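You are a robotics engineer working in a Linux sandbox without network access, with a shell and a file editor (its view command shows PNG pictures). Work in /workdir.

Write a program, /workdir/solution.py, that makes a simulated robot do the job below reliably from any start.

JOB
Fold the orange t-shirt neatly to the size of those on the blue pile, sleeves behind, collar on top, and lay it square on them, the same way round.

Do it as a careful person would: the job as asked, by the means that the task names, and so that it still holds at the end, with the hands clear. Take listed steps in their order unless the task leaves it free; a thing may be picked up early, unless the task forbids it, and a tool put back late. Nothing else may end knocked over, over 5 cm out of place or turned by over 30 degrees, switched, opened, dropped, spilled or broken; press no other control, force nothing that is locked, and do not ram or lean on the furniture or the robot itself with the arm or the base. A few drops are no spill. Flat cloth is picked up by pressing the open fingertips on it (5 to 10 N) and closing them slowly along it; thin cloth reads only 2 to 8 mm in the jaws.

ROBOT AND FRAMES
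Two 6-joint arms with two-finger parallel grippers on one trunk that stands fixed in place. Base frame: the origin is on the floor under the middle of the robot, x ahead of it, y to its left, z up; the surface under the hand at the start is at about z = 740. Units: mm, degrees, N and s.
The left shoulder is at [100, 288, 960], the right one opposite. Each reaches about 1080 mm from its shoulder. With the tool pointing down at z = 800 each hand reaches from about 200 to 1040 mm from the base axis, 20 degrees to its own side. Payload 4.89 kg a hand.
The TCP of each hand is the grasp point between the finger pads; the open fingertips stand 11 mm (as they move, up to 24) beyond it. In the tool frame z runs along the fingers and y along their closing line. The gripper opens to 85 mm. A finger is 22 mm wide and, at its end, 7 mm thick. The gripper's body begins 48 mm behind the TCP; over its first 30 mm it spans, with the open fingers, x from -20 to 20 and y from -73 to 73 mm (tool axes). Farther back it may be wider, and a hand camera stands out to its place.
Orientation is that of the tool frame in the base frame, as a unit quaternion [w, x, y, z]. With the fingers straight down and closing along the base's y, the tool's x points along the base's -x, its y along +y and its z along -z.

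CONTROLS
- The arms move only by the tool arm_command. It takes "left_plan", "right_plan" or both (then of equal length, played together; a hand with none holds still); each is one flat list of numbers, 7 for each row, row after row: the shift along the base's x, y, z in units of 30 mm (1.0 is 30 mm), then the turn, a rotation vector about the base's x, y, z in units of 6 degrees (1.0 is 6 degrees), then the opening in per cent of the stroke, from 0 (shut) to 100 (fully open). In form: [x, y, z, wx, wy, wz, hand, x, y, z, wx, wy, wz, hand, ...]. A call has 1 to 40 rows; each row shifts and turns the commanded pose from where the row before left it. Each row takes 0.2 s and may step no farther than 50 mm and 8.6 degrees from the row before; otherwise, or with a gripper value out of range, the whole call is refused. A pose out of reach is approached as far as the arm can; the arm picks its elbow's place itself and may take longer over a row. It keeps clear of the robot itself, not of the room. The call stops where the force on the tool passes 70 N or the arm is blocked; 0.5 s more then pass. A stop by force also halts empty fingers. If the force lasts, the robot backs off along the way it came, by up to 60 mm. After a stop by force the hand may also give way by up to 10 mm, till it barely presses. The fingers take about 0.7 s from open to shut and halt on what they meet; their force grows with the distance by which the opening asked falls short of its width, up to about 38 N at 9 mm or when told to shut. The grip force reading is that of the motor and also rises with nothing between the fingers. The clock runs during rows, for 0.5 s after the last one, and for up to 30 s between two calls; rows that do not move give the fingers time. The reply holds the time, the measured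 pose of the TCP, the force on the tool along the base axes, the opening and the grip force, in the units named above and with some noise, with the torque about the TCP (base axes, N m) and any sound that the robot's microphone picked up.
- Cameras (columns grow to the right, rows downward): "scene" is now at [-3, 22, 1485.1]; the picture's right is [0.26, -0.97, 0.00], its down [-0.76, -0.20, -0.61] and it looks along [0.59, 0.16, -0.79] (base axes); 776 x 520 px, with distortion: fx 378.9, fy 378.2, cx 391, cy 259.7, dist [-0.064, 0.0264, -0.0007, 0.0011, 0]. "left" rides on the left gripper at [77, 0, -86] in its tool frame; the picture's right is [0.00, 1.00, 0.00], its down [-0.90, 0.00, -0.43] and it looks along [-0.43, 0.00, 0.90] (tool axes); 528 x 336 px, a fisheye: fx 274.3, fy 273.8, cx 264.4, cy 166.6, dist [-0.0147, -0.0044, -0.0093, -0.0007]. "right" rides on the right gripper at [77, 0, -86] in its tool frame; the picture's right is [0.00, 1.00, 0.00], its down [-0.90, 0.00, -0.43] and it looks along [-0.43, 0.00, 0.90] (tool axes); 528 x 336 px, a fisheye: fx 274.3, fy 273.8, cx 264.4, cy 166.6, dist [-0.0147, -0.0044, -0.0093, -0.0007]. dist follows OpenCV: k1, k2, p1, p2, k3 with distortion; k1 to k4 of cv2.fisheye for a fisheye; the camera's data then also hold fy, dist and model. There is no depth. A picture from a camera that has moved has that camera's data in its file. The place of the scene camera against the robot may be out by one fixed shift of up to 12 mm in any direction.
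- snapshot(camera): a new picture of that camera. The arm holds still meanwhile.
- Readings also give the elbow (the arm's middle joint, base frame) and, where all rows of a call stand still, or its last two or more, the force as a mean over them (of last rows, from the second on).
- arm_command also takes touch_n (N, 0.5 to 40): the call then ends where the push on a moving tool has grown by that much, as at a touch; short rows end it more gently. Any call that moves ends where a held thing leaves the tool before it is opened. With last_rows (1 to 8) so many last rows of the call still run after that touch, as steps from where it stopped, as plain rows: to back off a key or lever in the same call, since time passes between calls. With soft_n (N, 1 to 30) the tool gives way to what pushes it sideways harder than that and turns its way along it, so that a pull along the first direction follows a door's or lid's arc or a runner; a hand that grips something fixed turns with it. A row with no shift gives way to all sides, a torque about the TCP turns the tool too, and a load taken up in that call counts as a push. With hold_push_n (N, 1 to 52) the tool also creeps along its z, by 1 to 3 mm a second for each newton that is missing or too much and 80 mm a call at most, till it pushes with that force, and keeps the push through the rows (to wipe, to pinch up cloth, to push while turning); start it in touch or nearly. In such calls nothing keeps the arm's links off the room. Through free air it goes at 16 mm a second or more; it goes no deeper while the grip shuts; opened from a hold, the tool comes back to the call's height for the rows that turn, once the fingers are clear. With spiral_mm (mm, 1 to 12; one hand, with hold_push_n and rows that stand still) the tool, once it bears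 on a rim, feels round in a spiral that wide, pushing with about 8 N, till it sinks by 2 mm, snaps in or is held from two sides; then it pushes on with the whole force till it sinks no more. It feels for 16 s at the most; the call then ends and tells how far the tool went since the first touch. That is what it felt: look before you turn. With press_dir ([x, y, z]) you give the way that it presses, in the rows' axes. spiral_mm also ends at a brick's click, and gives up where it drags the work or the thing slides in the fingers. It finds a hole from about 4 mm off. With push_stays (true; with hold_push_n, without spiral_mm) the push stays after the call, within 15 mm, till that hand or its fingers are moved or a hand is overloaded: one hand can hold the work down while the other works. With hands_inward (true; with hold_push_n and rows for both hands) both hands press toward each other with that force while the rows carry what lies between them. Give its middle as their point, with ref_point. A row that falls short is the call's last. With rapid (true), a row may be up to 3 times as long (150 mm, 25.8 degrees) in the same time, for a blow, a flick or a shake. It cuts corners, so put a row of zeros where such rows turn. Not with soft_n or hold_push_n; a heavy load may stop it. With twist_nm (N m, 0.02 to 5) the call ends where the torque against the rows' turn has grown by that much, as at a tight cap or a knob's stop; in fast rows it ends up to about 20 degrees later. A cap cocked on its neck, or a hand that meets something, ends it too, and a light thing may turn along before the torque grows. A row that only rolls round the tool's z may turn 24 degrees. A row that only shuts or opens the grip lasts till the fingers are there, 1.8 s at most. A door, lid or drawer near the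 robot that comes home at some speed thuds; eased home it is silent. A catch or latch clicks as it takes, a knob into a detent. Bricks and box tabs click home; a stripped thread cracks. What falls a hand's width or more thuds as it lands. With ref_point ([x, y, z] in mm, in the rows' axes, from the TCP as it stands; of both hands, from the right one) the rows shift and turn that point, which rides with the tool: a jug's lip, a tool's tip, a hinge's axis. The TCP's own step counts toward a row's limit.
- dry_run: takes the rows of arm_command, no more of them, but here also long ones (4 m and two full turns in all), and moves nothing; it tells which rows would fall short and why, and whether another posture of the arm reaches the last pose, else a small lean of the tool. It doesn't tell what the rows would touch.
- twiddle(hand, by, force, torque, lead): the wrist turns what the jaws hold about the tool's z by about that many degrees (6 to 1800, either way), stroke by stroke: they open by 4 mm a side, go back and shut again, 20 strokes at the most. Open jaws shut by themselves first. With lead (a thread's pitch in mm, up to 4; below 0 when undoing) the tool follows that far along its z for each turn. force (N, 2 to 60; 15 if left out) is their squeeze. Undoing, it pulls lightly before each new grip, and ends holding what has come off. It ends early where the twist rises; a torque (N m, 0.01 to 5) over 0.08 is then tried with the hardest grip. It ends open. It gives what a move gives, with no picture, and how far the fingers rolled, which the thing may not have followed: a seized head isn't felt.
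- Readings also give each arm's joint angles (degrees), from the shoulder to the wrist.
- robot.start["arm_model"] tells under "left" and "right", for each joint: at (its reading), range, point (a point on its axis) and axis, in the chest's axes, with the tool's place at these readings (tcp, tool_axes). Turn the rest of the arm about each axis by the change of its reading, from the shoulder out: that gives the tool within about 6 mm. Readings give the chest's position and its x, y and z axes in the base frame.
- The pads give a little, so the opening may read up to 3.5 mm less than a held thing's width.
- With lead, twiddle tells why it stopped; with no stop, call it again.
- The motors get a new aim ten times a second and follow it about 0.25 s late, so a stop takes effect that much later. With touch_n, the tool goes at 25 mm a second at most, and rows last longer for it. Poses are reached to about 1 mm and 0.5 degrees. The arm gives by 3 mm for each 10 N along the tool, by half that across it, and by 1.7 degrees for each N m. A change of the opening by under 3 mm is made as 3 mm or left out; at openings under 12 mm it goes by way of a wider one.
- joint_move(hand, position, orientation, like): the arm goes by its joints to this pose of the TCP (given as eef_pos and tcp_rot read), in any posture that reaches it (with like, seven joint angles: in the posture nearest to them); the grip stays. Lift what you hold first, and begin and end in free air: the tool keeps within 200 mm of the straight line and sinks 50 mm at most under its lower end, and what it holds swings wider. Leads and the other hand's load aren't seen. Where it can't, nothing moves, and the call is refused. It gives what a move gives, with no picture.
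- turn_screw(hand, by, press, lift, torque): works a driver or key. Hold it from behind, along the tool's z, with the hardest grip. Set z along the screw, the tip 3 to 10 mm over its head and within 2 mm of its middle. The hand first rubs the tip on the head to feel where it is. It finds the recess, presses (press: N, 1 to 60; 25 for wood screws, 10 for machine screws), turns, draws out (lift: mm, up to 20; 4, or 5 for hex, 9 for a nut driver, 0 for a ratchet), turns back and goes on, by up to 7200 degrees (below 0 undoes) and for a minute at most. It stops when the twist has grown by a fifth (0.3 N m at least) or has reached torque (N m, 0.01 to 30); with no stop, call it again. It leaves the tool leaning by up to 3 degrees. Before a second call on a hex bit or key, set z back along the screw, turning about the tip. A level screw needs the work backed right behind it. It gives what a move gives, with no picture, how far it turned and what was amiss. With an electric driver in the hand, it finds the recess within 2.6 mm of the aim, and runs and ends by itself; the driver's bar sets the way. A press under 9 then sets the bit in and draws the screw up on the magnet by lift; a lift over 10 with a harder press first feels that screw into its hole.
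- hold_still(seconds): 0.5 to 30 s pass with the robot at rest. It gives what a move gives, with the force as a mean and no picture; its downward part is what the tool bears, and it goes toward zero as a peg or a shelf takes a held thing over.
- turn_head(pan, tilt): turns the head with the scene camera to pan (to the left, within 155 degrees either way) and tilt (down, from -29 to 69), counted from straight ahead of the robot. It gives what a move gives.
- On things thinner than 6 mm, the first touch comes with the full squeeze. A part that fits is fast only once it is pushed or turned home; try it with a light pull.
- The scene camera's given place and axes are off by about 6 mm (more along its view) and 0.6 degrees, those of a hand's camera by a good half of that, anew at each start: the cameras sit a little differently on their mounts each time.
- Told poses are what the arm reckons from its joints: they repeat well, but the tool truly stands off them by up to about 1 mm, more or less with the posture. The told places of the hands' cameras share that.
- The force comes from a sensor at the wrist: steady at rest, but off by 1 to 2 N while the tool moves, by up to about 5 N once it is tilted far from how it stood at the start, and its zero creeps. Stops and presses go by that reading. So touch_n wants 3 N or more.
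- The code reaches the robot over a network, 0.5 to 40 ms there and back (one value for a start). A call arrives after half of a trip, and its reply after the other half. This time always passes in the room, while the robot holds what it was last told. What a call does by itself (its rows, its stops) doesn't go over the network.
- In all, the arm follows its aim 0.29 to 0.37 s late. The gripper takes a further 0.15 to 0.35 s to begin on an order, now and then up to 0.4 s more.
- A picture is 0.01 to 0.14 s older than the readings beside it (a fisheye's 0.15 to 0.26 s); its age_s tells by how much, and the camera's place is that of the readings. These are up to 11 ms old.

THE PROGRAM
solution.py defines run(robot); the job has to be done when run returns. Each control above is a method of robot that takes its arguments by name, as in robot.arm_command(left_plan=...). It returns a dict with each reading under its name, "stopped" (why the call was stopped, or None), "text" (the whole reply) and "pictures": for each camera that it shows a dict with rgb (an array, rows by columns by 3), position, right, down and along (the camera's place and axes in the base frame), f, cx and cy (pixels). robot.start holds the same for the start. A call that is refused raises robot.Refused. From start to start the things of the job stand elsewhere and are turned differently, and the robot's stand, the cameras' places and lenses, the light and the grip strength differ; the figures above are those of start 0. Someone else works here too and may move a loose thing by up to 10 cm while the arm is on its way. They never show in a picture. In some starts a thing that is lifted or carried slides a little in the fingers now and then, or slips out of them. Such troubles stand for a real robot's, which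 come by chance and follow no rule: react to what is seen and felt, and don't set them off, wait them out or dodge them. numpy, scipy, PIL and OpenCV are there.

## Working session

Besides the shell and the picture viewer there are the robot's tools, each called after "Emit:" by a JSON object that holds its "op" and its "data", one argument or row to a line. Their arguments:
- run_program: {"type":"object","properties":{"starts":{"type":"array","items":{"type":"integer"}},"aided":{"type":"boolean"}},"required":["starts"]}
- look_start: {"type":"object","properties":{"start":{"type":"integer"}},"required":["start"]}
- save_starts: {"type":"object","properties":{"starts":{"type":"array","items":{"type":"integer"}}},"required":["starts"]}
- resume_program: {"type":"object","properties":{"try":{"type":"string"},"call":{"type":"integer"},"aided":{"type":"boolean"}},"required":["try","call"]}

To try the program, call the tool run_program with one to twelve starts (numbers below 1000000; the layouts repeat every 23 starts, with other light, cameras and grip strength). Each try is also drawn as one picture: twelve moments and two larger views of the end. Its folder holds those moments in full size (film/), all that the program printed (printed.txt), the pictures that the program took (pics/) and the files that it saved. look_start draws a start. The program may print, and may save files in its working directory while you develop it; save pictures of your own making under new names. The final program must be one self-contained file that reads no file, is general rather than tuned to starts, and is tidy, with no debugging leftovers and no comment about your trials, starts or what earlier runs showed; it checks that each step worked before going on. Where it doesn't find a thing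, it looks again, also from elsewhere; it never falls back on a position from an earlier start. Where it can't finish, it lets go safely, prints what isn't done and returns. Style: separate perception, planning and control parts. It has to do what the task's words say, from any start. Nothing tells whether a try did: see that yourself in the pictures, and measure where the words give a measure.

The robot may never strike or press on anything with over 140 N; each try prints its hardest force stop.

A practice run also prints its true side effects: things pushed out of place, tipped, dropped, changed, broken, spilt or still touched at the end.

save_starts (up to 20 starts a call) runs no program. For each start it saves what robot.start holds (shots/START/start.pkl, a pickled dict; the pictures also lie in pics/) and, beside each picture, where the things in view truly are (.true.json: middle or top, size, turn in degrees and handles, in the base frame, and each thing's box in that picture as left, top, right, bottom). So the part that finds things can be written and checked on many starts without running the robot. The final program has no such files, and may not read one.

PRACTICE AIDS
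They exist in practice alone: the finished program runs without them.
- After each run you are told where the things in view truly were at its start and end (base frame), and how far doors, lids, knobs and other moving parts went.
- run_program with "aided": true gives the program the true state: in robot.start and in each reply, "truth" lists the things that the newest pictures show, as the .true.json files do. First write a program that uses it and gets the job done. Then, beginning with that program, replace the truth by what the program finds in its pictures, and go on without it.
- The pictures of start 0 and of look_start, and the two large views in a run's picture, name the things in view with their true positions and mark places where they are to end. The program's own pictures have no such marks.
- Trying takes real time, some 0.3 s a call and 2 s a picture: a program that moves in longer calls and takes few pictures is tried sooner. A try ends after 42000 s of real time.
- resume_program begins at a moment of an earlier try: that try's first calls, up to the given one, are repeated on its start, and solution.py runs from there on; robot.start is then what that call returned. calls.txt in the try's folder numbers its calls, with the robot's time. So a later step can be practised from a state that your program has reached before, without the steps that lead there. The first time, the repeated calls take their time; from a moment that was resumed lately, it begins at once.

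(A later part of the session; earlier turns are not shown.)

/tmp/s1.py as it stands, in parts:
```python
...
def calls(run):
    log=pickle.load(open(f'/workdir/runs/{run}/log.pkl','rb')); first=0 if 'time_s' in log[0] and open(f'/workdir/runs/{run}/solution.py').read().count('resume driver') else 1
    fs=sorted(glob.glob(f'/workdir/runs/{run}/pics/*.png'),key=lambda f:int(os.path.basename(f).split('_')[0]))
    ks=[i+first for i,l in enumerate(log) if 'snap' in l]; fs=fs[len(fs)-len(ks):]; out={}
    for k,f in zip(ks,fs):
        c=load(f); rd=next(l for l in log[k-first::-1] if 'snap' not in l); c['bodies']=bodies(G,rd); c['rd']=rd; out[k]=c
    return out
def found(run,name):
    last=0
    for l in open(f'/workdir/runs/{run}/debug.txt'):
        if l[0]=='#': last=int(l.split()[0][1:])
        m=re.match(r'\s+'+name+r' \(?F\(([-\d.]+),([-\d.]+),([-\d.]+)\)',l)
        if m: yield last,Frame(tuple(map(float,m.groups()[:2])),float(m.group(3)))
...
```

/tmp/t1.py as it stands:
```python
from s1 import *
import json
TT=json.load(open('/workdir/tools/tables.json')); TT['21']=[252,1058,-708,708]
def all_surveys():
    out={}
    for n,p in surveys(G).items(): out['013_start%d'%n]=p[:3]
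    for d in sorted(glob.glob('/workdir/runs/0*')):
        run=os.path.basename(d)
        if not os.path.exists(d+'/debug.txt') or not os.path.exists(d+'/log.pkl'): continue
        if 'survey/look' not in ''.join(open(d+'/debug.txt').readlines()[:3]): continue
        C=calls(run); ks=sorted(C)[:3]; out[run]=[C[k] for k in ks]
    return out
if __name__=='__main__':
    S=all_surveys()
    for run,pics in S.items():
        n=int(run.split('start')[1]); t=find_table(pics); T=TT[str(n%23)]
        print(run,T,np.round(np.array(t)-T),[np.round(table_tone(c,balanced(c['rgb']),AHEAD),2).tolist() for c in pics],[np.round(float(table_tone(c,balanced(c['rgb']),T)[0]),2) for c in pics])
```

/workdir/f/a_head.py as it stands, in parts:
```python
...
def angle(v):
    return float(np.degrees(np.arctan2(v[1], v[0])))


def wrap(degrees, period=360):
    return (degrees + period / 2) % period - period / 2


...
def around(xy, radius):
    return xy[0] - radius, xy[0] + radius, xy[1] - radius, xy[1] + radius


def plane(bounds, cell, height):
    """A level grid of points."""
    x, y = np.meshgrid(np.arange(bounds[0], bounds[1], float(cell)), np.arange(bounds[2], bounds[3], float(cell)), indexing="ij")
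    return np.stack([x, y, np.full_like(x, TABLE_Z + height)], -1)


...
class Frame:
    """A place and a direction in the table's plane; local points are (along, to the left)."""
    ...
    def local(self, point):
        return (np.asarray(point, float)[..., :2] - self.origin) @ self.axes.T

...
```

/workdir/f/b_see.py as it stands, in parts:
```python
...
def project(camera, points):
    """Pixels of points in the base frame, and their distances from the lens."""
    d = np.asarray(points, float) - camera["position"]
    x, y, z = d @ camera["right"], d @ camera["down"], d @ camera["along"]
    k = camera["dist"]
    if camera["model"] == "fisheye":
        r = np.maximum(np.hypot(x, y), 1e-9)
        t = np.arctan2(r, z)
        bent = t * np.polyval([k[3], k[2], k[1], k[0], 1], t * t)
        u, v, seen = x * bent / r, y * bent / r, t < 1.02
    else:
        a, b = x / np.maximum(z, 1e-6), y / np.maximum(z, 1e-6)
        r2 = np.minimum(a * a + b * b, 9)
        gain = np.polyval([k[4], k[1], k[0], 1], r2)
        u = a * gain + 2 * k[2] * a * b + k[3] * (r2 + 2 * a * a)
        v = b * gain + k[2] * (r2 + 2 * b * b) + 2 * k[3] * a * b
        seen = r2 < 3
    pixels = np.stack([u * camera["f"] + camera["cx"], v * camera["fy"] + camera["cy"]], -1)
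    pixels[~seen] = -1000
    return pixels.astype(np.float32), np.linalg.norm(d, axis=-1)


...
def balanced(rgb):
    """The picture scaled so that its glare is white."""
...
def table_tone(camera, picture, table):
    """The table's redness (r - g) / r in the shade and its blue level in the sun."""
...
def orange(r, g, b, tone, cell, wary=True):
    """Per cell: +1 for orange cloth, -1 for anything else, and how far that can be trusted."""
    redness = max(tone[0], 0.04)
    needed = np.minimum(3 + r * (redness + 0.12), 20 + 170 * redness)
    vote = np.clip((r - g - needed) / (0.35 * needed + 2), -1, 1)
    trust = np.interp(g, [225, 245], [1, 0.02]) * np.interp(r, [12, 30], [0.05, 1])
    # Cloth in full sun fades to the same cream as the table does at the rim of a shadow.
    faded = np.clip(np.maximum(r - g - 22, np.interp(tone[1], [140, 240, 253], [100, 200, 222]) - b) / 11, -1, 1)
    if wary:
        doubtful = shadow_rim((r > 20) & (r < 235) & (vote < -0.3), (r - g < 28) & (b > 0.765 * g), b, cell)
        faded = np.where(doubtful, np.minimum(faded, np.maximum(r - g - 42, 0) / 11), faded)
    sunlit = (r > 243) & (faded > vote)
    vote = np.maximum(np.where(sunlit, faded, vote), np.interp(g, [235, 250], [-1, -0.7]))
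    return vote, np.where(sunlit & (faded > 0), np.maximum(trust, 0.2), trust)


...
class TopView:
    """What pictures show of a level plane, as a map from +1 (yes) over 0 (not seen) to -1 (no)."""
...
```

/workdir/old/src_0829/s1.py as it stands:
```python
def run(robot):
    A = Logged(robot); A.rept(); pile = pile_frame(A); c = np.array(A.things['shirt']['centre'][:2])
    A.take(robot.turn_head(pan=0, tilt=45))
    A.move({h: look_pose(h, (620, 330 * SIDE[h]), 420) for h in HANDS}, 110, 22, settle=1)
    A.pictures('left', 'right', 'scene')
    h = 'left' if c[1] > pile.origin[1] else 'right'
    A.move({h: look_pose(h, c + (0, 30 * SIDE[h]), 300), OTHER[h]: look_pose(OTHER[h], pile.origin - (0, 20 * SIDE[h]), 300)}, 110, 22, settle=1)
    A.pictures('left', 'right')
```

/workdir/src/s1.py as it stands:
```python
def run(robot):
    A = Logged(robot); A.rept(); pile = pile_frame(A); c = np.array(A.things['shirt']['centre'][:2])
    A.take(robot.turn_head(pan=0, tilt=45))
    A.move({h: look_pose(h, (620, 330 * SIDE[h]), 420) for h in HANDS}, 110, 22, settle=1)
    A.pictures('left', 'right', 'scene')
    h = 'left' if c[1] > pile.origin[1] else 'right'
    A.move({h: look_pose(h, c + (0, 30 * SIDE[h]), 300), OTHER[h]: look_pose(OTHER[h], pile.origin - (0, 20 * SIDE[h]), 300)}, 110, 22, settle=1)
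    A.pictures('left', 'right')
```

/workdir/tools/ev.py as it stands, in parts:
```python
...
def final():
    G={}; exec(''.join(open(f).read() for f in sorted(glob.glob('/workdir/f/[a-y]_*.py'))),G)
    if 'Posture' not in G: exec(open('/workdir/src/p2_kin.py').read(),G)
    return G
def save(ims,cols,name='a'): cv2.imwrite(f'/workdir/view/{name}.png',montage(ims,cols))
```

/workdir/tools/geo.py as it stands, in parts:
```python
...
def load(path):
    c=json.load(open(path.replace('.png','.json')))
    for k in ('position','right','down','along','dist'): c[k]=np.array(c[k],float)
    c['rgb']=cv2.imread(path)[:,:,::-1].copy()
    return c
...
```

```bash
cd /tmp && cat > t10.py <<'E'
from t1 import *
R=[]
for d in sorted(glob.glob('/workdir/runs/02[7-9]*')+glob.glob('/workdir/runs/03*')):
    run=os.path.basename(d)
    if not os.path.exists(d+'/debug.txt'): continue
    L=open(d+'/debug.txt').read().split('\n'); log=pickle.load(open(d+'/log.pkl','rb'))
    for i,l in enumerate(L):
        if 'The shirt measures' not in l: continue
        j=max(k for k in range(i) if 'measure_folded' in L[k]); k=int(L[max(k for k in range(j) if L[k][:1]=='#')].split()[0][1:])+1
        pile=[f for kk,f in found(run,'measure_pile') if kk<k][-1]
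        sh=pl=None
        for e in log[:k+2]:
            T=e.get('truth') if 'snap' in e else None
            T=(T['things'] if isinstance(T,dict) else T) or []
            for t in T:
                if 'orange' in t['name']: sh=t
                elif t['centre'][2]>765: pl=t
        if sh is None: continue
        P=Frame(pl['centre'],pile.turn+wrap(pl['yaw']+90-pile.turn,180)); c=P.local(np.array(sh['corners'])); 
        a=np.sort(c[:,0]); b=np.sort(c[:,1]); e=np.array([a[:2].mean()+122,a[2:].mean()-122,b[:2].mean()+107.5,b[2:].mean()-107.5])
        tw=wrap(angle(c[1]-c[0]),90); side='B' if pile.origin[1]>0 else 'A'
        R.append((side,*e,tw,*P.local(sh['centre']),*(P.local(sh['neck'])+(122,0))))
        print(run,side,'edges',e.round(),'size %d %d'%(244+e[1]-e[0],215+e[3]-e[2]),'twist %.1f'%tw,'(pile turn err %.1f)'%(pile.turn-P.turn),'centroid',P.local(sh['centre']).round(),'neck',(P.local(sh['neck'])+(122,0)).round(),'open',sh['lies_open'],'|',l[22:70])
for s in 'AB':
    A=np.array([r[1:] for r in R if r[0]==s]); print(s,A.mean(0).round(1),A.std(0).round(1))
E
python3 t10.py
```

```text
027_start43 B edges [38.  2.  4. -9.] size 208 201 twist 2.4 (pile turn err -0.7) centroid [19.  7.] neck [12. -0.] open 0.28 |  236 by 223 mm and lies within 12 mm of the pile
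027_start59 A edges [31.  8. 22.  6.] size 220 198 twist -12.8 (pile turn err -1.9) centroid [23. 12.] neck [16. 28.] open 0.29 |  244 by 235 mm and lies within 19 mm of the pile
028_start33 B edges [41.  8.  1. -7.] size 210 206 twist 10.1 (pile turn err -0.9) centroid [18.  5.] neck [ 8. 18.] open 0.28 |  239 by 215 mm and lies within 8 mm of the pile'
028_start44 B edges [30.  6. 11.  0.] size 220 204 twist -2.4 (pile turn err -1.0) centroid [19.  2.] neck [13. 12.] open 0.29 |  240 by 222 mm and lies within 5 mm of the pile'
028_start46 A edges [ 33.  15.   6. -23.] size 226 186 twist -6.7 (pile turn err -1.9) centroid [29. -5.] neck [27.  8.] open 0.28 |  234 by 213 mm and lies within 19 mm of the pile
028_start49 A edges [35.  4. 27.  0.] size 212 188 twist 1.4 (pile turn err -0.1) centroid [18. 18.] neck [12. 16.] open 0.27 |  230 by 210 mm and lies within 16 mm of the pile
029_start37 A edges [ 17.   4.  11. -28.] size 230 175 twist 7.0 (pile turn err -2.6) centroid [22. -4.] neck [17.  6.] open 0.27 |  245 by 204 mm and lies within 9 mm of the pile'
029_start38 A edges [43. 14. 18.  4.] size 214 201 twist -10.4 (pile turn err -1.8) centroid [30.  9.] neck [20. 31.] open 0.28 |  236 by 223 mm and lies within 17 mm of the pile
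029_start39 A edges [26.  5. 17. -6.] size 222 191 twist -6.4 (pile turn err -1.9) centroid [19.  8.] neck [10. 19.] open 0.28 |  241 by 211 mm and lies within 7 mm of the pile'
029_start41 B edges [31.  5. 14.  7.] size 217 208 twist -5.9 (pile turn err -2.3) centroid [17. 10.] neck [10. 19.] open 0.3 |  240 by 230 mm and lies within 14 mm of the pile
029_start45 A edges [32. -6.  4. -2.] size 205 209 twist 2.7 (pile turn err -1.2) centroid [9. 5.] neck [ 7. -3.] open 0.29 |  236 by 219 mm and lies within 6 mm of the pile'
029_start53 B edges [39.  8. 17. -1.] size 212 197 twist -2.4 (pile turn err -1.3) centroid [20.  6.] neck [14. -6.] open 0.27 |  237 by 212 mm and lies within 10 mm of the pile
030_start28 A edges [30.  1. 16.  6.] size 215 204 twist -4.6 (pile turn err -1.5) centroid [16. 16.] neck [ 7. 26.] open 0.28 |  242 by 218 mm and lies within 10 mm of the pile
030_start31 B edges [50. 20. 17. -7.] size 213 191 twist -2.7 (pile turn err -2.3) centroid [31. 10.] neck [22. 20.] open 0.27 |  235 by 212 mm and lies within 21 mm of the pile
030_start32 A edges [14. -4. 17.  4.] size 226 202 twist -5.1 (pile turn err -2.1) centroid [10.  6.] neck [13.  6.] open 0.28 |  235 by 223 mm and lies within 10 mm of the pile
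030_start35 A edges [35. 11. 19.  6.] size 220 202 twist -2.1 (pile turn err -1.8) centroid [22. 15.] neck [14. 33.] open 0.29 |  237 by 215 mm and lies within 12 mm of the pile
030_start40 A edges [28. -0. 10. -5.] size 215 199 twist -2.4 (pile turn err -1.1) centroid [16.  4.] neck [11. 13.] open 0.27 |  232 by 211 mm and lies within 10 mm of the pile
030_start41 B edges [43.  6.  8. -5.] size 207 201 twist -1.0 (pile turn err -1.4) centroid [22. -0.] neck [18.  5.] open 0.28 |  238 by 215 mm and lies within 16 mm of the pile
030_start48 A edges [31.  3. 20. -1.] size 216 194 twist 3.4 (pile turn err -1.7) centroid [22.  7.] neck [10. 24.] open 0.28 |  239 by 210 mm and lies within 9 mm of the pile'
030_start52 A edges [28.  8. 20. -2.] size 223 192 twist -4.8 (pile turn err -1.5) centroid [21.  7.] neck [10.  0.] open 0.28 |  242 by 210 mm and lies within 7 mm of the pile'
030_start57 A edges [18.  1. 19.  3.] size 227 198 twist -8.3 (pile turn err -1.7) centroid [15. 11.] neck [11. -0.] open 0.29 |  237 by 227 mm and lies within 12 mm of the pile
030_start70 A edges [18. -4. 25.  0.] size 221 190 twist -2.0 (pile turn err -2.0) centroid [ 8. 11.] neck [ 5. 10.] open 0.27 |  242 by 209 mm and lies within 12 mm of the pile
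A [28.1  4.  16.8 -2.5 -3.4 18.5  7.9 12.8 14.4] [ 7.8  6.2  6.3  9.8  5.2  6.4  6.3  5.5 11.4]
B [38.9  8.1 10.4 -3.  -0.3 20.8  5.7 13.8  9.5] [6.6 5.2 5.7 5.2 4.8 4.5 3.6 4.5 9.6]
```

```bash
cd /tmp && python3 - <<'E'
s=open('t10.py').read()
s=s.replace("        R.append(","        o=c[np.argsort(c[:,0])]; col,fo=o[:2],o[2:]; fo=fo[np.argsort(fo[:,1])]; ax=angle(fo.mean(0)-col.mean(0)); fe=angle(fo[1]-fo[0])-90\n        Q.append((side,col[:,1].mean(),fo[:,1].mean(),ax,fe,col[:,0].mean()+122,fo[:,0].mean()-122,np.ptp(col[:,1]),np.ptp(fo[:,1]))); print(run,side,np.round(Q[-1][1:],1)); continue\n        R.append(")
s=s.replace("R=[]","R=[]; Q=[]").replace("for r in R if","for r in Q if")
exec(s)
E
```

```text
027_start43 B [ -2.9  -1.7   0.3  -0.4  37.9   2.4 204.3 199.6]
027_start59 A [ 34.3  -6.7 -10.5  -6.2  30.6   7.5 186.6 210.5]
028_start33 B [ -6.9   1.    2.1  -3.7  41.3   8.2 207.6 205.9]
028_start44 B [  7.6   4.   -0.9   1.   29.5   6.2 201.1 207.1]
028_start46 A [ -0.4 -15.9  -3.9  -5.   32.8  15.5 180.  192. ]
028_start49 A [ 22.4   4.9  -4.7  -1.2  35.2   3.7 189.7 186.9]
029_start37 A [-12.8  -4.6   2.   -1.4  17.4   3.7 147.9 203.4]
029_start38 A [ 26.4  -4.3  -8.1  -4.9  43.3  14.2 192.  210. ]
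029_start39 A [ 10.4   0.5  -2.5  -2.8  26.5   4.6 176.9 206.9]
029_start41 B [ 21.3  -0.1  -5.6  -5.6  31.2   5.1 206.3 209.8]
029_start45 A [  6.7  -4.4  -3.1  -2.4  32.4  -5.7 230.2 188.9]
029_start53 B [  6.8   9.2   0.6   0.7  39.2   8.2 192.8 202.4]
030_start28 A [ 16.6   5.1  -3.1  -3.5  29.5   1.4 199.4 210.5]
030_start31 B [ 14.8  -4.5  -5.1  -6.6  50.2  19.9 201.  181.7]
030_start32 A [ 18.5   2.5  -4.   -2.5  14.   -3.5 197.  207. ]
030_start35 A [ 22.2   3.1  -5.   -8.3  35.3  11.3 201.  204.2]
030_start40 A [  8.3  -3.3  -3.1  -1.3  28.2  -0.1 202.1 197.5]
030_start41 B [  8.9  -6.2  -4.2  -3.7  43.1   6.4 209.  193.8]
030_start48 A [ 14.4   4.2  -2.7  -1.6  31.1   3.1 180.1 208.8]
030_start52 A [ 16.2   2.   -3.6  -3.5  28.4   7.5 187.8 197.5]
030_start57 A [ 21.8   0.9  -5.3  -1.6  17.9   1.  195.5 201.9]
030_start70 A [ 24.6   0.7  -6.2  -3.1  18.4  -4.4 191.3 189. ]
A [ 15.3  -1.   -4.2  -3.3  28.1   4.  190.5 201. ] [11.3  5.4  2.7  2.   7.8  6.2 16.8  8.2]
B [  7.1   0.2  -1.8  -2.6  38.9   8.1 203.2 200. ] [9.  4.8 2.9 2.8 6.6 5.2 5.1 9. ]
```

```bash
cd /workdir && for r in 73 42 32 57 41; do echo == $r; grep -v "^#" runs/030_start$r/debug.txt | grep -v "seam_depth\|find_pile\|find_table" | cut -c1-150 | awk '/truth/{t=$0;next} {if(t&&($0~/find_s|find_col|>>>/)){print t;t=""} print}' | head -32; done
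```

```text
== 73
      measure_pile F(843,-417,155.9)
      aim [700.5,30.1] [-2.9,-2.0]
      aim [719.6,-50.4] [-0.1,-5.7]
      truth [[862,66,748],[688,-224,751],[662,-215,757],[632,210,744]] neck [790.0, 25.0, 746.0] top 787.0
      find_skirt (F(509,-90,375.0),0.00722)
      find_sleeves None
      find_trailing_corner [854.5,64.5]
>>> Setback: the shirt did not open out.
      aim [836.4,62.3] [2.6,-1.8]
      aim [697.9,-179.5] [30.7,-2.7]
      truth [[620,294,760],[875,63,753],[625,-263,756],[949,117,741]] neck [846.0, -144.0, 742.0] top 771.0
      find_skirt (F(457,90,344.4),0.52)
      find_sleeves {l:([948.8,131.3],[0.8,0.6]),r:([623.2,-243.3],[-0.0,-1.0])}
      aim [935.4,120.9] [-5.1,-3.8]
      aim [623.2,-226.3] [12.9,-22.1]
      truth [[615,201,744],[612,-153,752],[977,-253,745],[978,264,741]] neck [911.0, -15.0, 742.0] top 769.0
      find_skirt (F(1143,10,179.7),0.577)
      aim [689.5,176.9] [0.0,0.0]
      aim [687.6,-152.1] [7.0,1.0]
      folding_place F(622,14,0.0)
      truth [[782,180,855],[780,-151,850],[787,-213,741],[816,271,744]] neck [728.0, 17.0, 744.0] top 906.0
      find_collar (F(676,57,3.2),0.19)
>>> Setback: the shirt's collar does not lie flat.
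>>> cut
== 42
      measure_pile F(832,-284,179.5)
      aim [806.1,267.1] [0.2,-8.3]
      aim [754.5,43.2] [14.7,1.8]
      truth [[944,277,743],[922,-60,742],[666,-88,747],[677,303,746]] neck [830.0, 105.0, 746.0] top 776.0
      find_skirt (F(489,113,358.5),0.362)
      find_sleeves {l:([939.1,273.7],[0.7,0.8]),r:([673.1,-94.4],[-0.0,-1.0])}
      aim [927.9,260.9] [-4.8,0.5]
      aim [673.1,-77.4] [2.0,-17.2]
      truth [[1034,378,749],[857,121,742],[1034,-124,749],[748,197,749]] neck [999.0, 115.0, 769.0] top 777.0
      find_skirt (F(1202,52,180.8),0.212)
>>> Setback: the shirt's hem does not lie flat.
      aim [1026.4,354.5] [1.9,-0.2]
      aim [780.2,-69.7] [0.9,3.2]
      truth [[686,393,758],[896,160,749],[721,-170,750],[923,202,741]] neck [827.0, -59.0, 742.0] top 774.0
      find_skirt (F(494,114,350.0),0.183)
      find_sleeves None
      find_trailing_corner [922.5,189.5]
>>> Setback: the shirt did not open out.
>>> cut
== 32
      measure_pile F(715,-328,177.8)
      aim [761.0,76.6] [-5.2,-12.4]
      aim [606.1,-3.8] [-9.8,0.6]
      truth [[700,69,742],[504,-153,742],[564,-162,747],[530,291,741]] neck [694.0, 89.0, 746.0] top 776.0
      find_skirt (F(414,-35,375.0),0.00568)
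      find_sleeves None
      find_trailing_corner [703.5,75.5]
>>> Setback: the shirt did not open out.
      aim [690.0,77.2] [1.2,38.6]
      aim [618.9,-94.1] [5.6,2.5]
      truth [[762,-84,742],[572,-183,745],[724,112,749],[730,251,742]] neck [534.0, 323.0, 751.0] top 781.0
      find_skirt (F(359,179,345.7),0.185)
      find_sleeves None
      find_trailing_corner [811.5,-44.5]
>>> Setback: the shirt did not open out.
      aim [792.3,-45.6] [6.5,4.9]
      aim [673.9,-86.0] [20.8,-3.7]
      truth [[569,316,745],[705,161,759],[531,-195,751],[852,164,741]] neck [739.0, -89.0, 742.0] top 773.0
      find_skirt (F(364,122,345.4),0.521)
      find_sleeves {l:([863.9,166.8],[0.8,0.5]),r:([528.5,-197.1],[-0.0,-1.0])}
      aim [849.6,157.5] [-4.5,8.1]
      aim [528.5,-180.1] [18.5,6.0]
      truth [[510,237,742],[509,-117,749],[878,-195,757],[879,302,747]] neck [817.0, 30.0, 742.0] top 777.0
      find_skirt (F(977,56,180.4),0.662)
      aim [521.9,218.1] [7.0,2.0]
      aim [524.0,-110.9] [0.0,-3.0]
      folding_place F(568,89,-5.0)
      truth [[775,249,892],[749,-96,895],[615,-86,756],[692,344,750]] neck [577.0, 97.0, 742.0] top 906.0
      find_collar (F(562,90,-5.1),0.748)
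      find_halved (F(573,100,-5.8),0.715)
      find_cuff ([752.0,326.9],[0.6,0.8])
      find_cuff ([687.5,-111.9],[0.3,-1.0])
== 57
      measure_pile F(716,-391,180.3)
      aim [614.0,160.3] [-0.3,-10.6]
      aim [572.3,-85.5] [11.5,6.3]
      truth [[646,59,742],[470,-209,742],[431,-224,755],[432,208,743]] neck [582.0, 5.0, 746.0] top 771.0
      find_skirt (F(343,-176,375.0),0.0603)
      find_sleeves None
      find_trailing_corner [645.5,45.5]
>>> Setback: the shirt did not open out.
      aim [629.8,43.2] [3.2,7.2]
      aim [562.4,-198.4] [2.7,2.6]
      truth [[428,301,758],[634,48,759],[428,-281,752],[715,102,741]] neck [629.0, -159.0, 742.0] top 767.0
      find_skirt (F(246,18,350.7),0.508)
      find_sleeves {l:([741.0,108.7],[0.8,0.6]),r:([428.2,-280.2],[-0.0,-1.0])}
      aim [727.4,98.5] [-9.0,5.6]
      aim [428.2,-263.2] [14.0,2.7]
      truth [[422,180,744],[436,-171,752],[783,-263,745],[781,251,751]] neck [731.0, -11.0, 742.0] top 771.0
      find_skirt (F(892,15,182.0),0.766)
      aim [432.2,163.8] [6.7,7.2]
      aim [443.8,-165.0] [6.2,-5.8]
      folding_place F(568,2,0.0)
      truth [[763,183,903],[767,-174,907],[667,-258,745],[672,251,749]] neck [576.0, -6.0, 742.0] top 907.0
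      find_collar (F(557,-30,1.7),0.532)
      find_halved (F(573,-23,2.1),0.76)
      find_cuff ([718.3,240.4],[0.5,0.9])
      find_cuff ([735.5,-235.6],[0.5,-0.9])
      aim [714.2,233.0] [-0.5,-0.9]
      aim [731.2,-228.2] [-0.5,0.9]
      measure_pile F(715,-392,180.4)
      stacking_place F(655,-392,180.4)
      measure_pile F(662,-388,179.3)
      measure_folded (F(698,-22,2.1),[242.2,213.9],10.2)
      aim [805.4,67.3] [-4.0,-0.1]
== 41
      measure_pile F(815,339,353.7)
      aim [891.0,-68.6] [9.7,5.1]
      aim [582.6,44.9] [7.9,1.0]
      truth [[604,-59,741],[796,158,743],[436,27,745],[769,-310,741]] neck [520.0, -236.0, 742.0] top 771.0
      find_skirt (F(921,-59,189.5),0.412)
      find_sleeves {l:([448.4,41.5],[-0.7,0.7]),r:([774.1,-306.5],[-0.0,-1.0])}
      aim [460.3,29.4] [-5.4,-2.7]
      truth [[680,-212,742],[765,22,743],[415,183,747],[476,-327,744]] neck [554.0, -60.0, 742.0] top 766.0
      find_skirt (F(279,-55,350.5),0.573)
      aim [754.4,32.3] [0.0,-6.1]
>>> Setback: the cloth's edge is not where it was.
      aim [458.0,-304.1] [-8.0,2.3]
      aim [563.6,60.3] [5.7,3.6]
      truth [[473,-235,742],[478,108,742],[771,182,745],[790,-323,741]] neck [696.0, -60.0, 761.0] top 771.0
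      find_skirt (F(931,-89,177.3),0.794)
      find_sleeves {l:([774.3,183.8],[0.0,1.0]),r:([774.5,-316.5],[-0.0,-1.0])}
      aim [774.3,166.8] [5.0,-1.2]
      truth [[746,-263,742],[751,83,751],[414,175,744],[454,-317,748]] neck [417.0, -52.0, 742.0] top 774.0
      find_skirt (F(283,-81,358.9),0.832)
      aim [740.3,75.1] [-0.0,-2.0]
      aim [734.1,-253.9] [0.0,1.0]
      folding_place F(705,-46,180.0)
      truth [[509,-223,891],[511,131,902],[586,209,742],[591,-304,746]] neck [684.0, -52.0, 742.0] top 910.0
      find_collar (F(700,-57,177.3),0.81)
      find_halved (F(686,-38,181.7),0.624)
      find_cuff ([524.6,177.7],[-0.5,0.8])
      find_cuff ([538.5,-290.7],[-0.4,-0.9])
      aim [529.1,170.5] [1.6,-2.5]
      aim [542.1,-283.0] [0.8,1.8]
      measure_pile F(813,339,354.2)
      stacking_place F(799,200,354.2)
      measure_pile F(807,207,359.6)
```

```bash
cd /tmp && cat > t11.py <<'E'
from t1 import *
ims=[]
def panel(run,ks,mid,R=420,frames=()):
    C=calls(run); n=int(run.split('start')[1]); T=tuple(TT[str(n%23)]); v=TopView([C[k] for k in ks],around(mid,R),T,cell=1.7)
    W=np.array([l[2] for l in v.layers]); Cc=np.array([l[0] for l in v.layers]); im=np.clip(np.take_along_axis(Cc,W.argmax(0)[None,...,None],0)[0],0,255)[...,::-1].astype(np.uint8).copy()
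    m=cv2.cvtColor(((v.map+1)*127).astype(np.uint8),cv2.COLOR_GRAY2BGR)
    cv2.putText(im,run+str(ks),(4,14),0,.5,(255,0,0)); ims.extend([im,m])
if __name__=='__main__':
    a=sys.argv[1:]
    for x in a:
        run,ks,mx,my=x.split(','); panel(run,list(map(int,ks.split('+'))),(int(mx),int(my)))
    save(ims,4)
E
cd /workdir; grep -B3 "find_skirt" runs/030_start73/debug.txt runs/030_start42/debug.txt runs/030_start41/debug.txt | grep "#" | cut -c1-70
```

```text
runs/030_start73/debug.txt-#24 take_sleeves/release t39.4 W1766  | [62
runs/030_start73/debug.txt-#25 take_sleeves/look t41.3 W1861  | [623,2
runs/030_start73/debug.txt-#49 take_sleeves/release t76.8 W3017  | [62
runs/030_start73/debug.txt-#50 take_sleeves/look t78.7 W3124  | [623,2
runs/030_start73/debug.txt-#63 take_hem/release t97.3 W3804  | [981,27
runs/030_start73/debug.txt-#64 take_hem/look t99.4 W3821  | [745,165,1
runs/030_start42/debug.txt-#24 take_sleeves/release t35.6 W1554  | [67
runs/030_start42/debug.txt-#25 take_sleeves/look t38.0 W1699  | [673,3
runs/030_start42/debug.txt-#38 take_hem/release t57.2 W2617  | [1030,3
runs/030_start42/debug.txt-#39 take_hem/look t59.2 W2621  | [782,258,1
runs/030_start42/debug.txt-#64 take_sleeves/release t93.7 W3702  | [67
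runs/030_start42/debug.txt-#65 take_sleeves/look t95.7 W3804  | [672,3
runs/030_start41/debug.txt-#25 take_sleeves/release t34.7 W1288  | [78
runs/030_start41/debug.txt-#26 take_sleeves/look t36.6 W1353  | [611,0
runs/030_start41/debug.txt-#36 take_hem/release t51.5 W2049  | [416,17
runs/030_start41/debug.txt-#37 take_hem/look t53.3 W2053  | [671,74,11
runs/030_start41/debug.txt-#66 take_sleeves/release t94.7 W3441  | [78
runs/030_start41/debug.txt-#67 take_sleeves/look t96.7 W3500  | [612,1
runs/030_start41/debug.txt-#78 take_hem/release t112.9 W4319  | [416,1
runs/030_start41/debug.txt-#79 take_hem/look t114.7 W4325  | [671,74,1
```

```bash
cd /tmp && python3 t11.py 030_start73,65+66,780,0 030_start73,51,780,0 030_start42,26,830,100 030_start42,40+41,880,100 030_start42,66,830,100 030_start41,38+39,600,-50; grep -h find_table /workdir/runs/030_start{73,42}/debug.txt
```

```text
      find_table (592,1.43e+03,-758,662)
      find_table (642,1.51e+03,-652,792)
```

View /workdir/view/a.png

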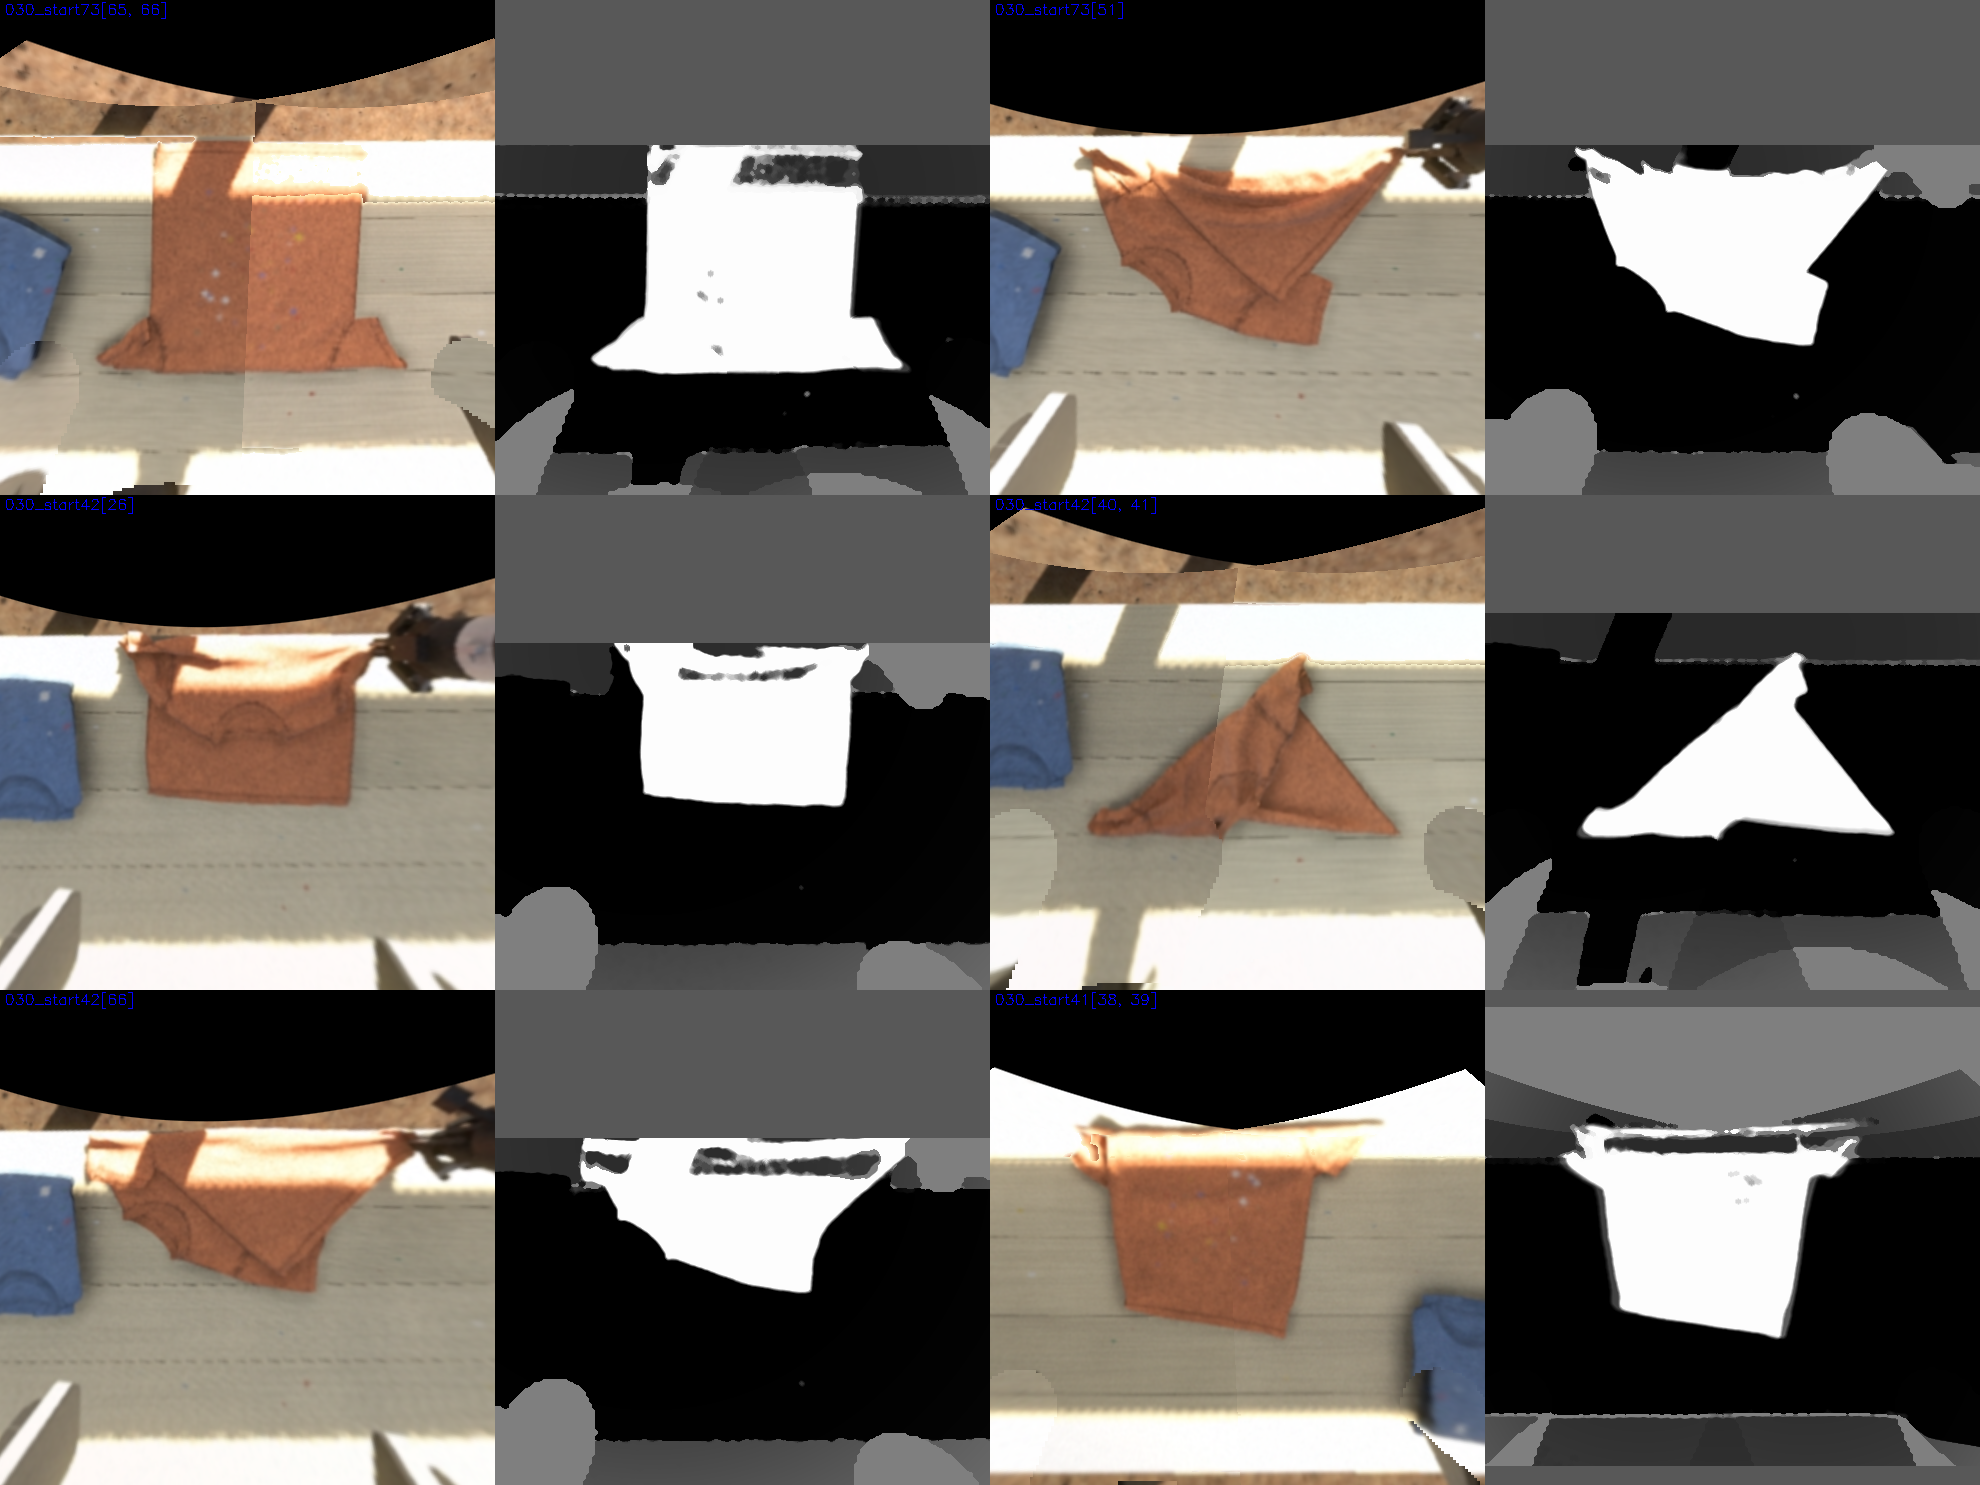

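```bash
cd /tmp && cat > t12.py <<'E'
from t1 import *
run='030_start73'; C=calls(run); T=tuple(TT['4']); ims=[]
print(sorted(C))
for k in (65,66,68,69):
    c=C[k]; P=balanced(c['rgb']); print(k,table_tone(c,P,T))
    v=TopView([c],(560,800,-260,300),T,cell=1.); im=v.layers[0][0]
    raw=cv2.remap(c['rgb'],project(c,plane((560,800,-260,300),1,2))[0],None,cv2.INTER_LINEAR)
    for y in (-200,-130,60,120,170,260): print('  ',y,[raw[x-560,y+260].tolist() for x in (605,620,640,660,680,700)])
    ims+=[raw[...,::-1].copy(),cv2.cvtColor(np.clip((im[...,2]-155)*2.55,0,255).astype(np.uint8),cv2.COLOR_GRAY2BGR),cv2.cvtColor(((v.map+1)*127).astype(np.uint8),cv2.COLOR_GRAY2BGR)]
save(ims,3)
E
python3 t12.py
```

```text
[3, 4, 5, 7, 9, 11, 16, 18, 26, 30, 31, 32, 34, 36, 41, 43, 51, 54, 55, 65, 66, 68, 69, 76, 77]
65 (np.float32(0.07387686), np.float32(254.51283))
   -200 [[254, 252, 240], [255, 254, 255], [255, 255, 255], [255, 255, 255], [254, 254, 255], [255, 255, 252]]
   -130 [[255, 254, 248], [255, 254, 254], [254, 254, 254], [255, 255, 255], [255, 255, 244], [206, 127, 86]]
   60 [[254, 254, 253], [254, 255, 254], [255, 255, 255], [255, 255, 255], [254, 254, 241], [242, 158, 108]]
   120 [[255, 254, 252], [255, 255, 254], [254, 253, 253], [254, 253, 254], [255, 255, 243], [238, 150, 98]]
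   170 [[254, 254, 254], [254, 254, 252], [253, 253, 253], [255, 254, 255], [255, 255, 244], [239, 153, 106]]
   260 [[254, 253, 254], [255, 255, 255], [254, 254, 253], [254, 253, 254], [254, 255, 255], [255, 254, 241]]
66 (np.float32(0.050651547), np.float32(254.32292))
   -200 [[253, 251, 253], [254, 252, 253], [254, 252, 254], [255, 253, 254], [255, 254, 254], [208, 192, 158]]
   -130 [[255, 251, 235], [250, 226, 179], [255, 253, 227], [254, 253, 224], [254, 205, 152], [157, 98, 71]]
   60 [[255, 249, 216], [253, 243, 206], [254, 252, 226], [254, 254, 227], [254, 221, 169], [167, 101, 70]]
   120 [[253, 245, 209], [242, 221, 178], [253, 251, 222], [255, 254, 229], [255, 215, 163], [168, 102, 72]]
   170 [[255, 252, 227], [247, 232, 190], [255, 254, 236], [255, 255, 229], [251, 219, 170], [168, 103, 71]]
   260 [[255, 255, 255], [254, 255, 254], [255, 255, 255], [255, 255, 255], [255, 254, 255], [204, 186, 151]]
68 (np.float32(0.076251596), np.float32(252.31041))
   -200 [[0, 0, 0], [0, 0, 0], [0, 0, 0], [0, 0, 0], [0, 0, 0], [0, 0, 0]]
   -130 [[0, 0, 0], [0, 0, 0], [0, 0, 0], [0, 0, 0], [254, 241, 216], [141, 86, 64]]
   60 [[255, 253, 238], [255, 247, 216], [255, 249, 226], [255, 249, 224], [250, 240, 209], [225, 139, 94]]
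   120 [[255, 254, 251], [255, 245, 208], [255, 254, 228], [254, 247, 213], [255, 243, 208], [219, 133, 89]]
   170 [[255, 254, 253], [255, 245, 204], [254, 254, 228], [252, 246, 215], [254, 243, 209], [180, 104, 70]]
   260 [[253, 253, 252], [255, 255, 255], [254, 255, 255], [255, 255, 255], [255, 254, 255], [240, 216, 173]]
69 (np.float32(0.06324283), np.float32(254.57074))
   -200 [[255, 255, 255], [255, 255, 255], [255, 255, 255], [254, 254, 254], [254, 254, 254], [252, 234, 190]]
   -130 [[253, 232, 170], [255, 255, 214], [255, 255, 234], [255, 255, 225], [166, 99, 69], [147, 92, 67]]
   60 [[255, 255, 217], [255, 247, 193], [254, 254, 229], [254, 254, 233], [255, 255, 218], [195, 121, 88]]
   120 [[0, 0, 0], [254, 253, 211], [255, 254, 253], [255, 255, 244], [255, 255, 213], [194, 121, 86]]
   170 [[0, 0, 0], [0, 0, 0], [0, 0, 0], [0, 0, 0], [0, 0, 0], [0, 0, 0]]
   260 [[0, 0, 0], [0, 0, 0], [0, 0, 0], [0, 0, 0], [0, 0, 0], [0, 0, 0]]
```

View /workdir/view/a.png

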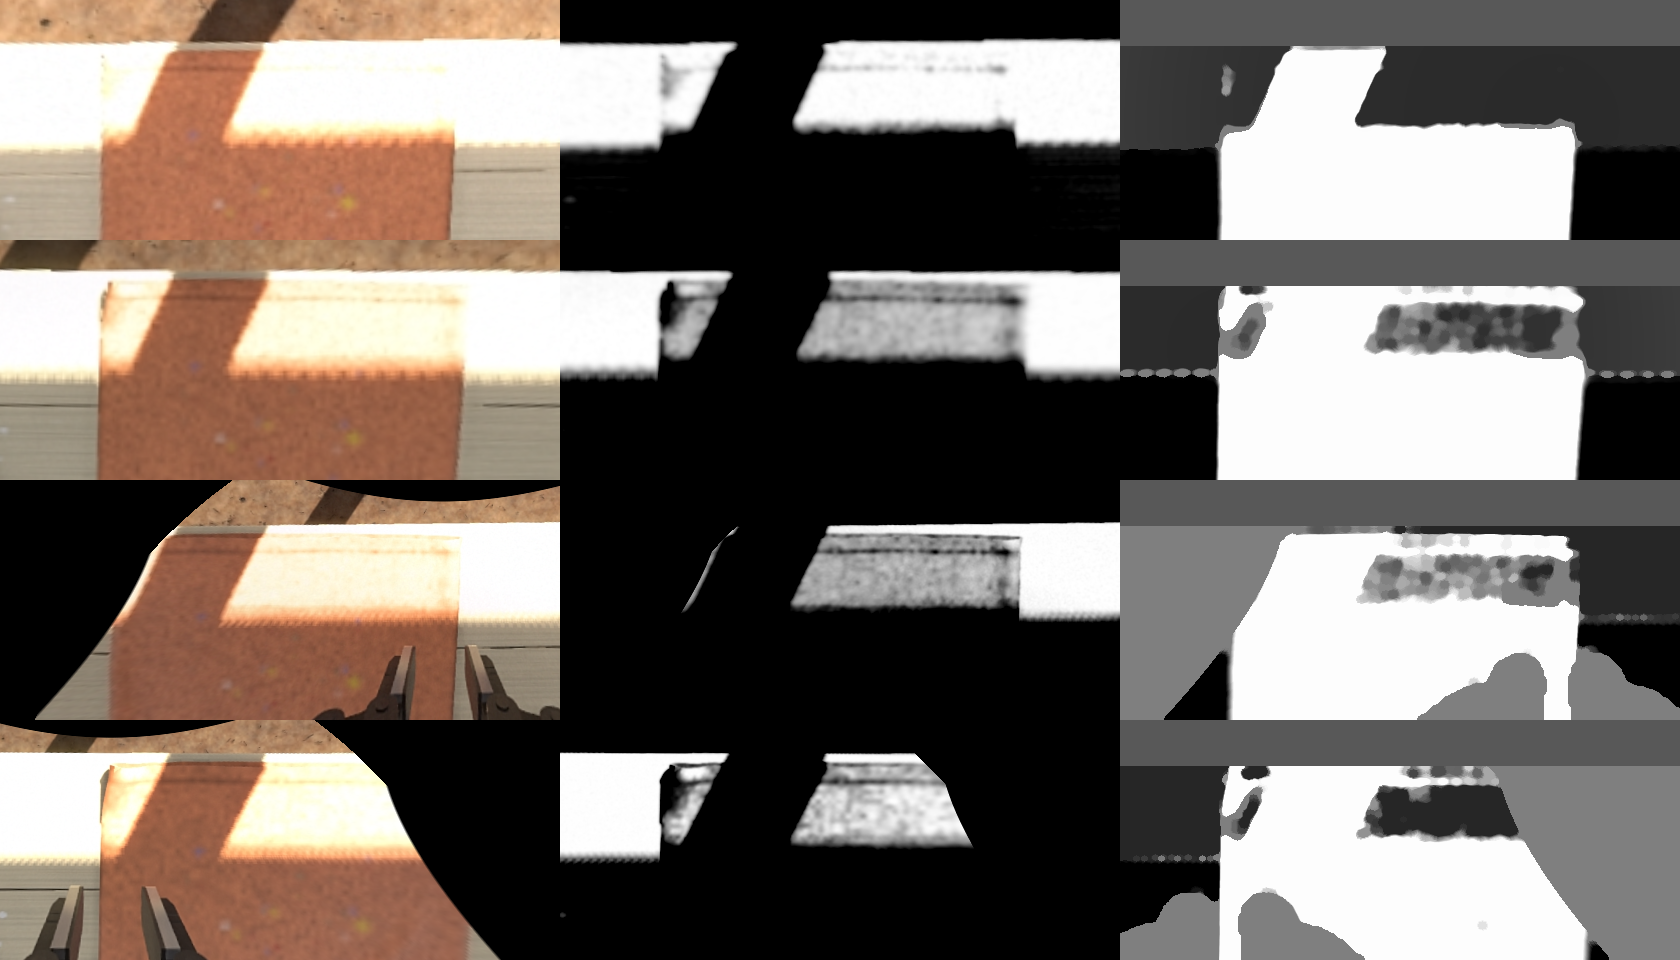

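```bash
cd /tmp && cat > t13.py <<'E'
from t1 import *
src=''.join(open(f).read() for f in sorted(glob.glob('/workdir/f/[a-y]_*.py')))
N={}; exec(src.replace('[140, 240, 253], [100, 200, 222]','[140, 240, 252, 254], [100, 200, 222, 241]'),N)
res=[]; tot=0
for d in sorted(glob.glob('/workdir/runs/02[1-9]*')+glob.glob('/workdir/runs/03*')):
    run=os.path.basename(d); n=int(run.split('start')[1]); T=tuple(TT[str(n%23)])
    if not os.path.exists(d+'/log.pkl'): continue
    C=calls(run)
    for k,c in C.items():
        if c['model']!='fisheye': continue
        tot+=1; b=table_tone(c,balanced(c['rgb']),T)
        if b[1]<252.3: continue
        h=c['position'][2]-740; B=around(c['position'][:2]+c['along'][:2]*h*0.7,0.8*h)
        va=TopView([c],B,T,cell=h/190); vb=N['TopView']([c],B,T,cell=h/190)
        gain=((vb.map>0.1)&(va.map<=0.1)).mean()
        im=np.clip(vb.layers[0][0],0,255)[...,::-1].astype(np.uint8).copy()
        for v,col in ((va,(255,0,0)),(vb,(0,200,0))):
            cv2.drawContours(im,cv2.findContours((v.map>0.1).astype(np.uint8),cv2.RETR_LIST,cv2.CHAIN_APPROX_NONE)[0],-1,col,1)
        cv2.putText(im,run+' #%d %.1f'%(k,b[1]),(4,14),0,.5,(255,0,0)); res.append((gain,run,k,cv2.resize(im,(304,304))))
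res.sort(key=lambda r:-r[0]); print(tot,len(res),[round(r[0],3) for r in res[:80]])
pickle.dump(res,open('t13.pkl','wb')); save([r[3] for r in res[:36]],6)
E
python3 t13.py
```

```text
1212 495 [np.float64(0.046), np.float64(0.036), np.float64(0.032), np.float64(0.032), np.float64(0.022), np.float64(0.021), np.float64(0.019), np.float64(0.016), np.float64(0.016), np.float64(0.015), np.float64(0.014), np.float64(0.013), np.float64(0.013), np.float64(0.013), np.float64(0.013), np.float64(0.012), np.float64(0.012), np.float64(0.011), np.float64(0.011), np.float64(0.01), np.float64(0.01), np.float64(0.01), np.float64(0.01), np.float64(0.009), np.float64(0.009), np.float64(0.008), np.float64(0.008), np.float64(0.008), np.float64(0.008), np.float64(0.008), np.float64(0.007), np.float64(0.007), np.float64(0.007), np.float64(0.007), np.float64(0.007), np.float64(0.006), np.float64(0.006), np.float64(0.006), np.float64(0.006), np.float64(0.006), np.float64(0.006), np.float64(0.006), np.float64(0.005), np.float64(0.005), np.float64(0.005), np.float64(0.005), np.float64(0.005), np.float64(0.005), np.float64(0.005), np.float64(0.005), np.float64(0.005), np.float64(0.005), np.float64(0.005), np.float64(0.005), np.float64(0.005), np.float64(0.005), np.float64(0.005), np.float64(0.005), np.float64(0.005), np.float64(0.004), np.float64(0.004), np.float64(0.004), np.float64(0.004), np.float64(0.004), np.float64(0.004), np.float64(0.004), np.float64(0.004), np.float64(0.004), np.float64(0.004), np.float64(0.004), np.float64(0.004), np.float64(0.004), np.float64(0.004), np.float64(0.004), np.float64(0.004), np.float64(0.004), np.float64(0.004), np.float64(0.003), np.float64(0.003), np.float64(0.003)]
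```

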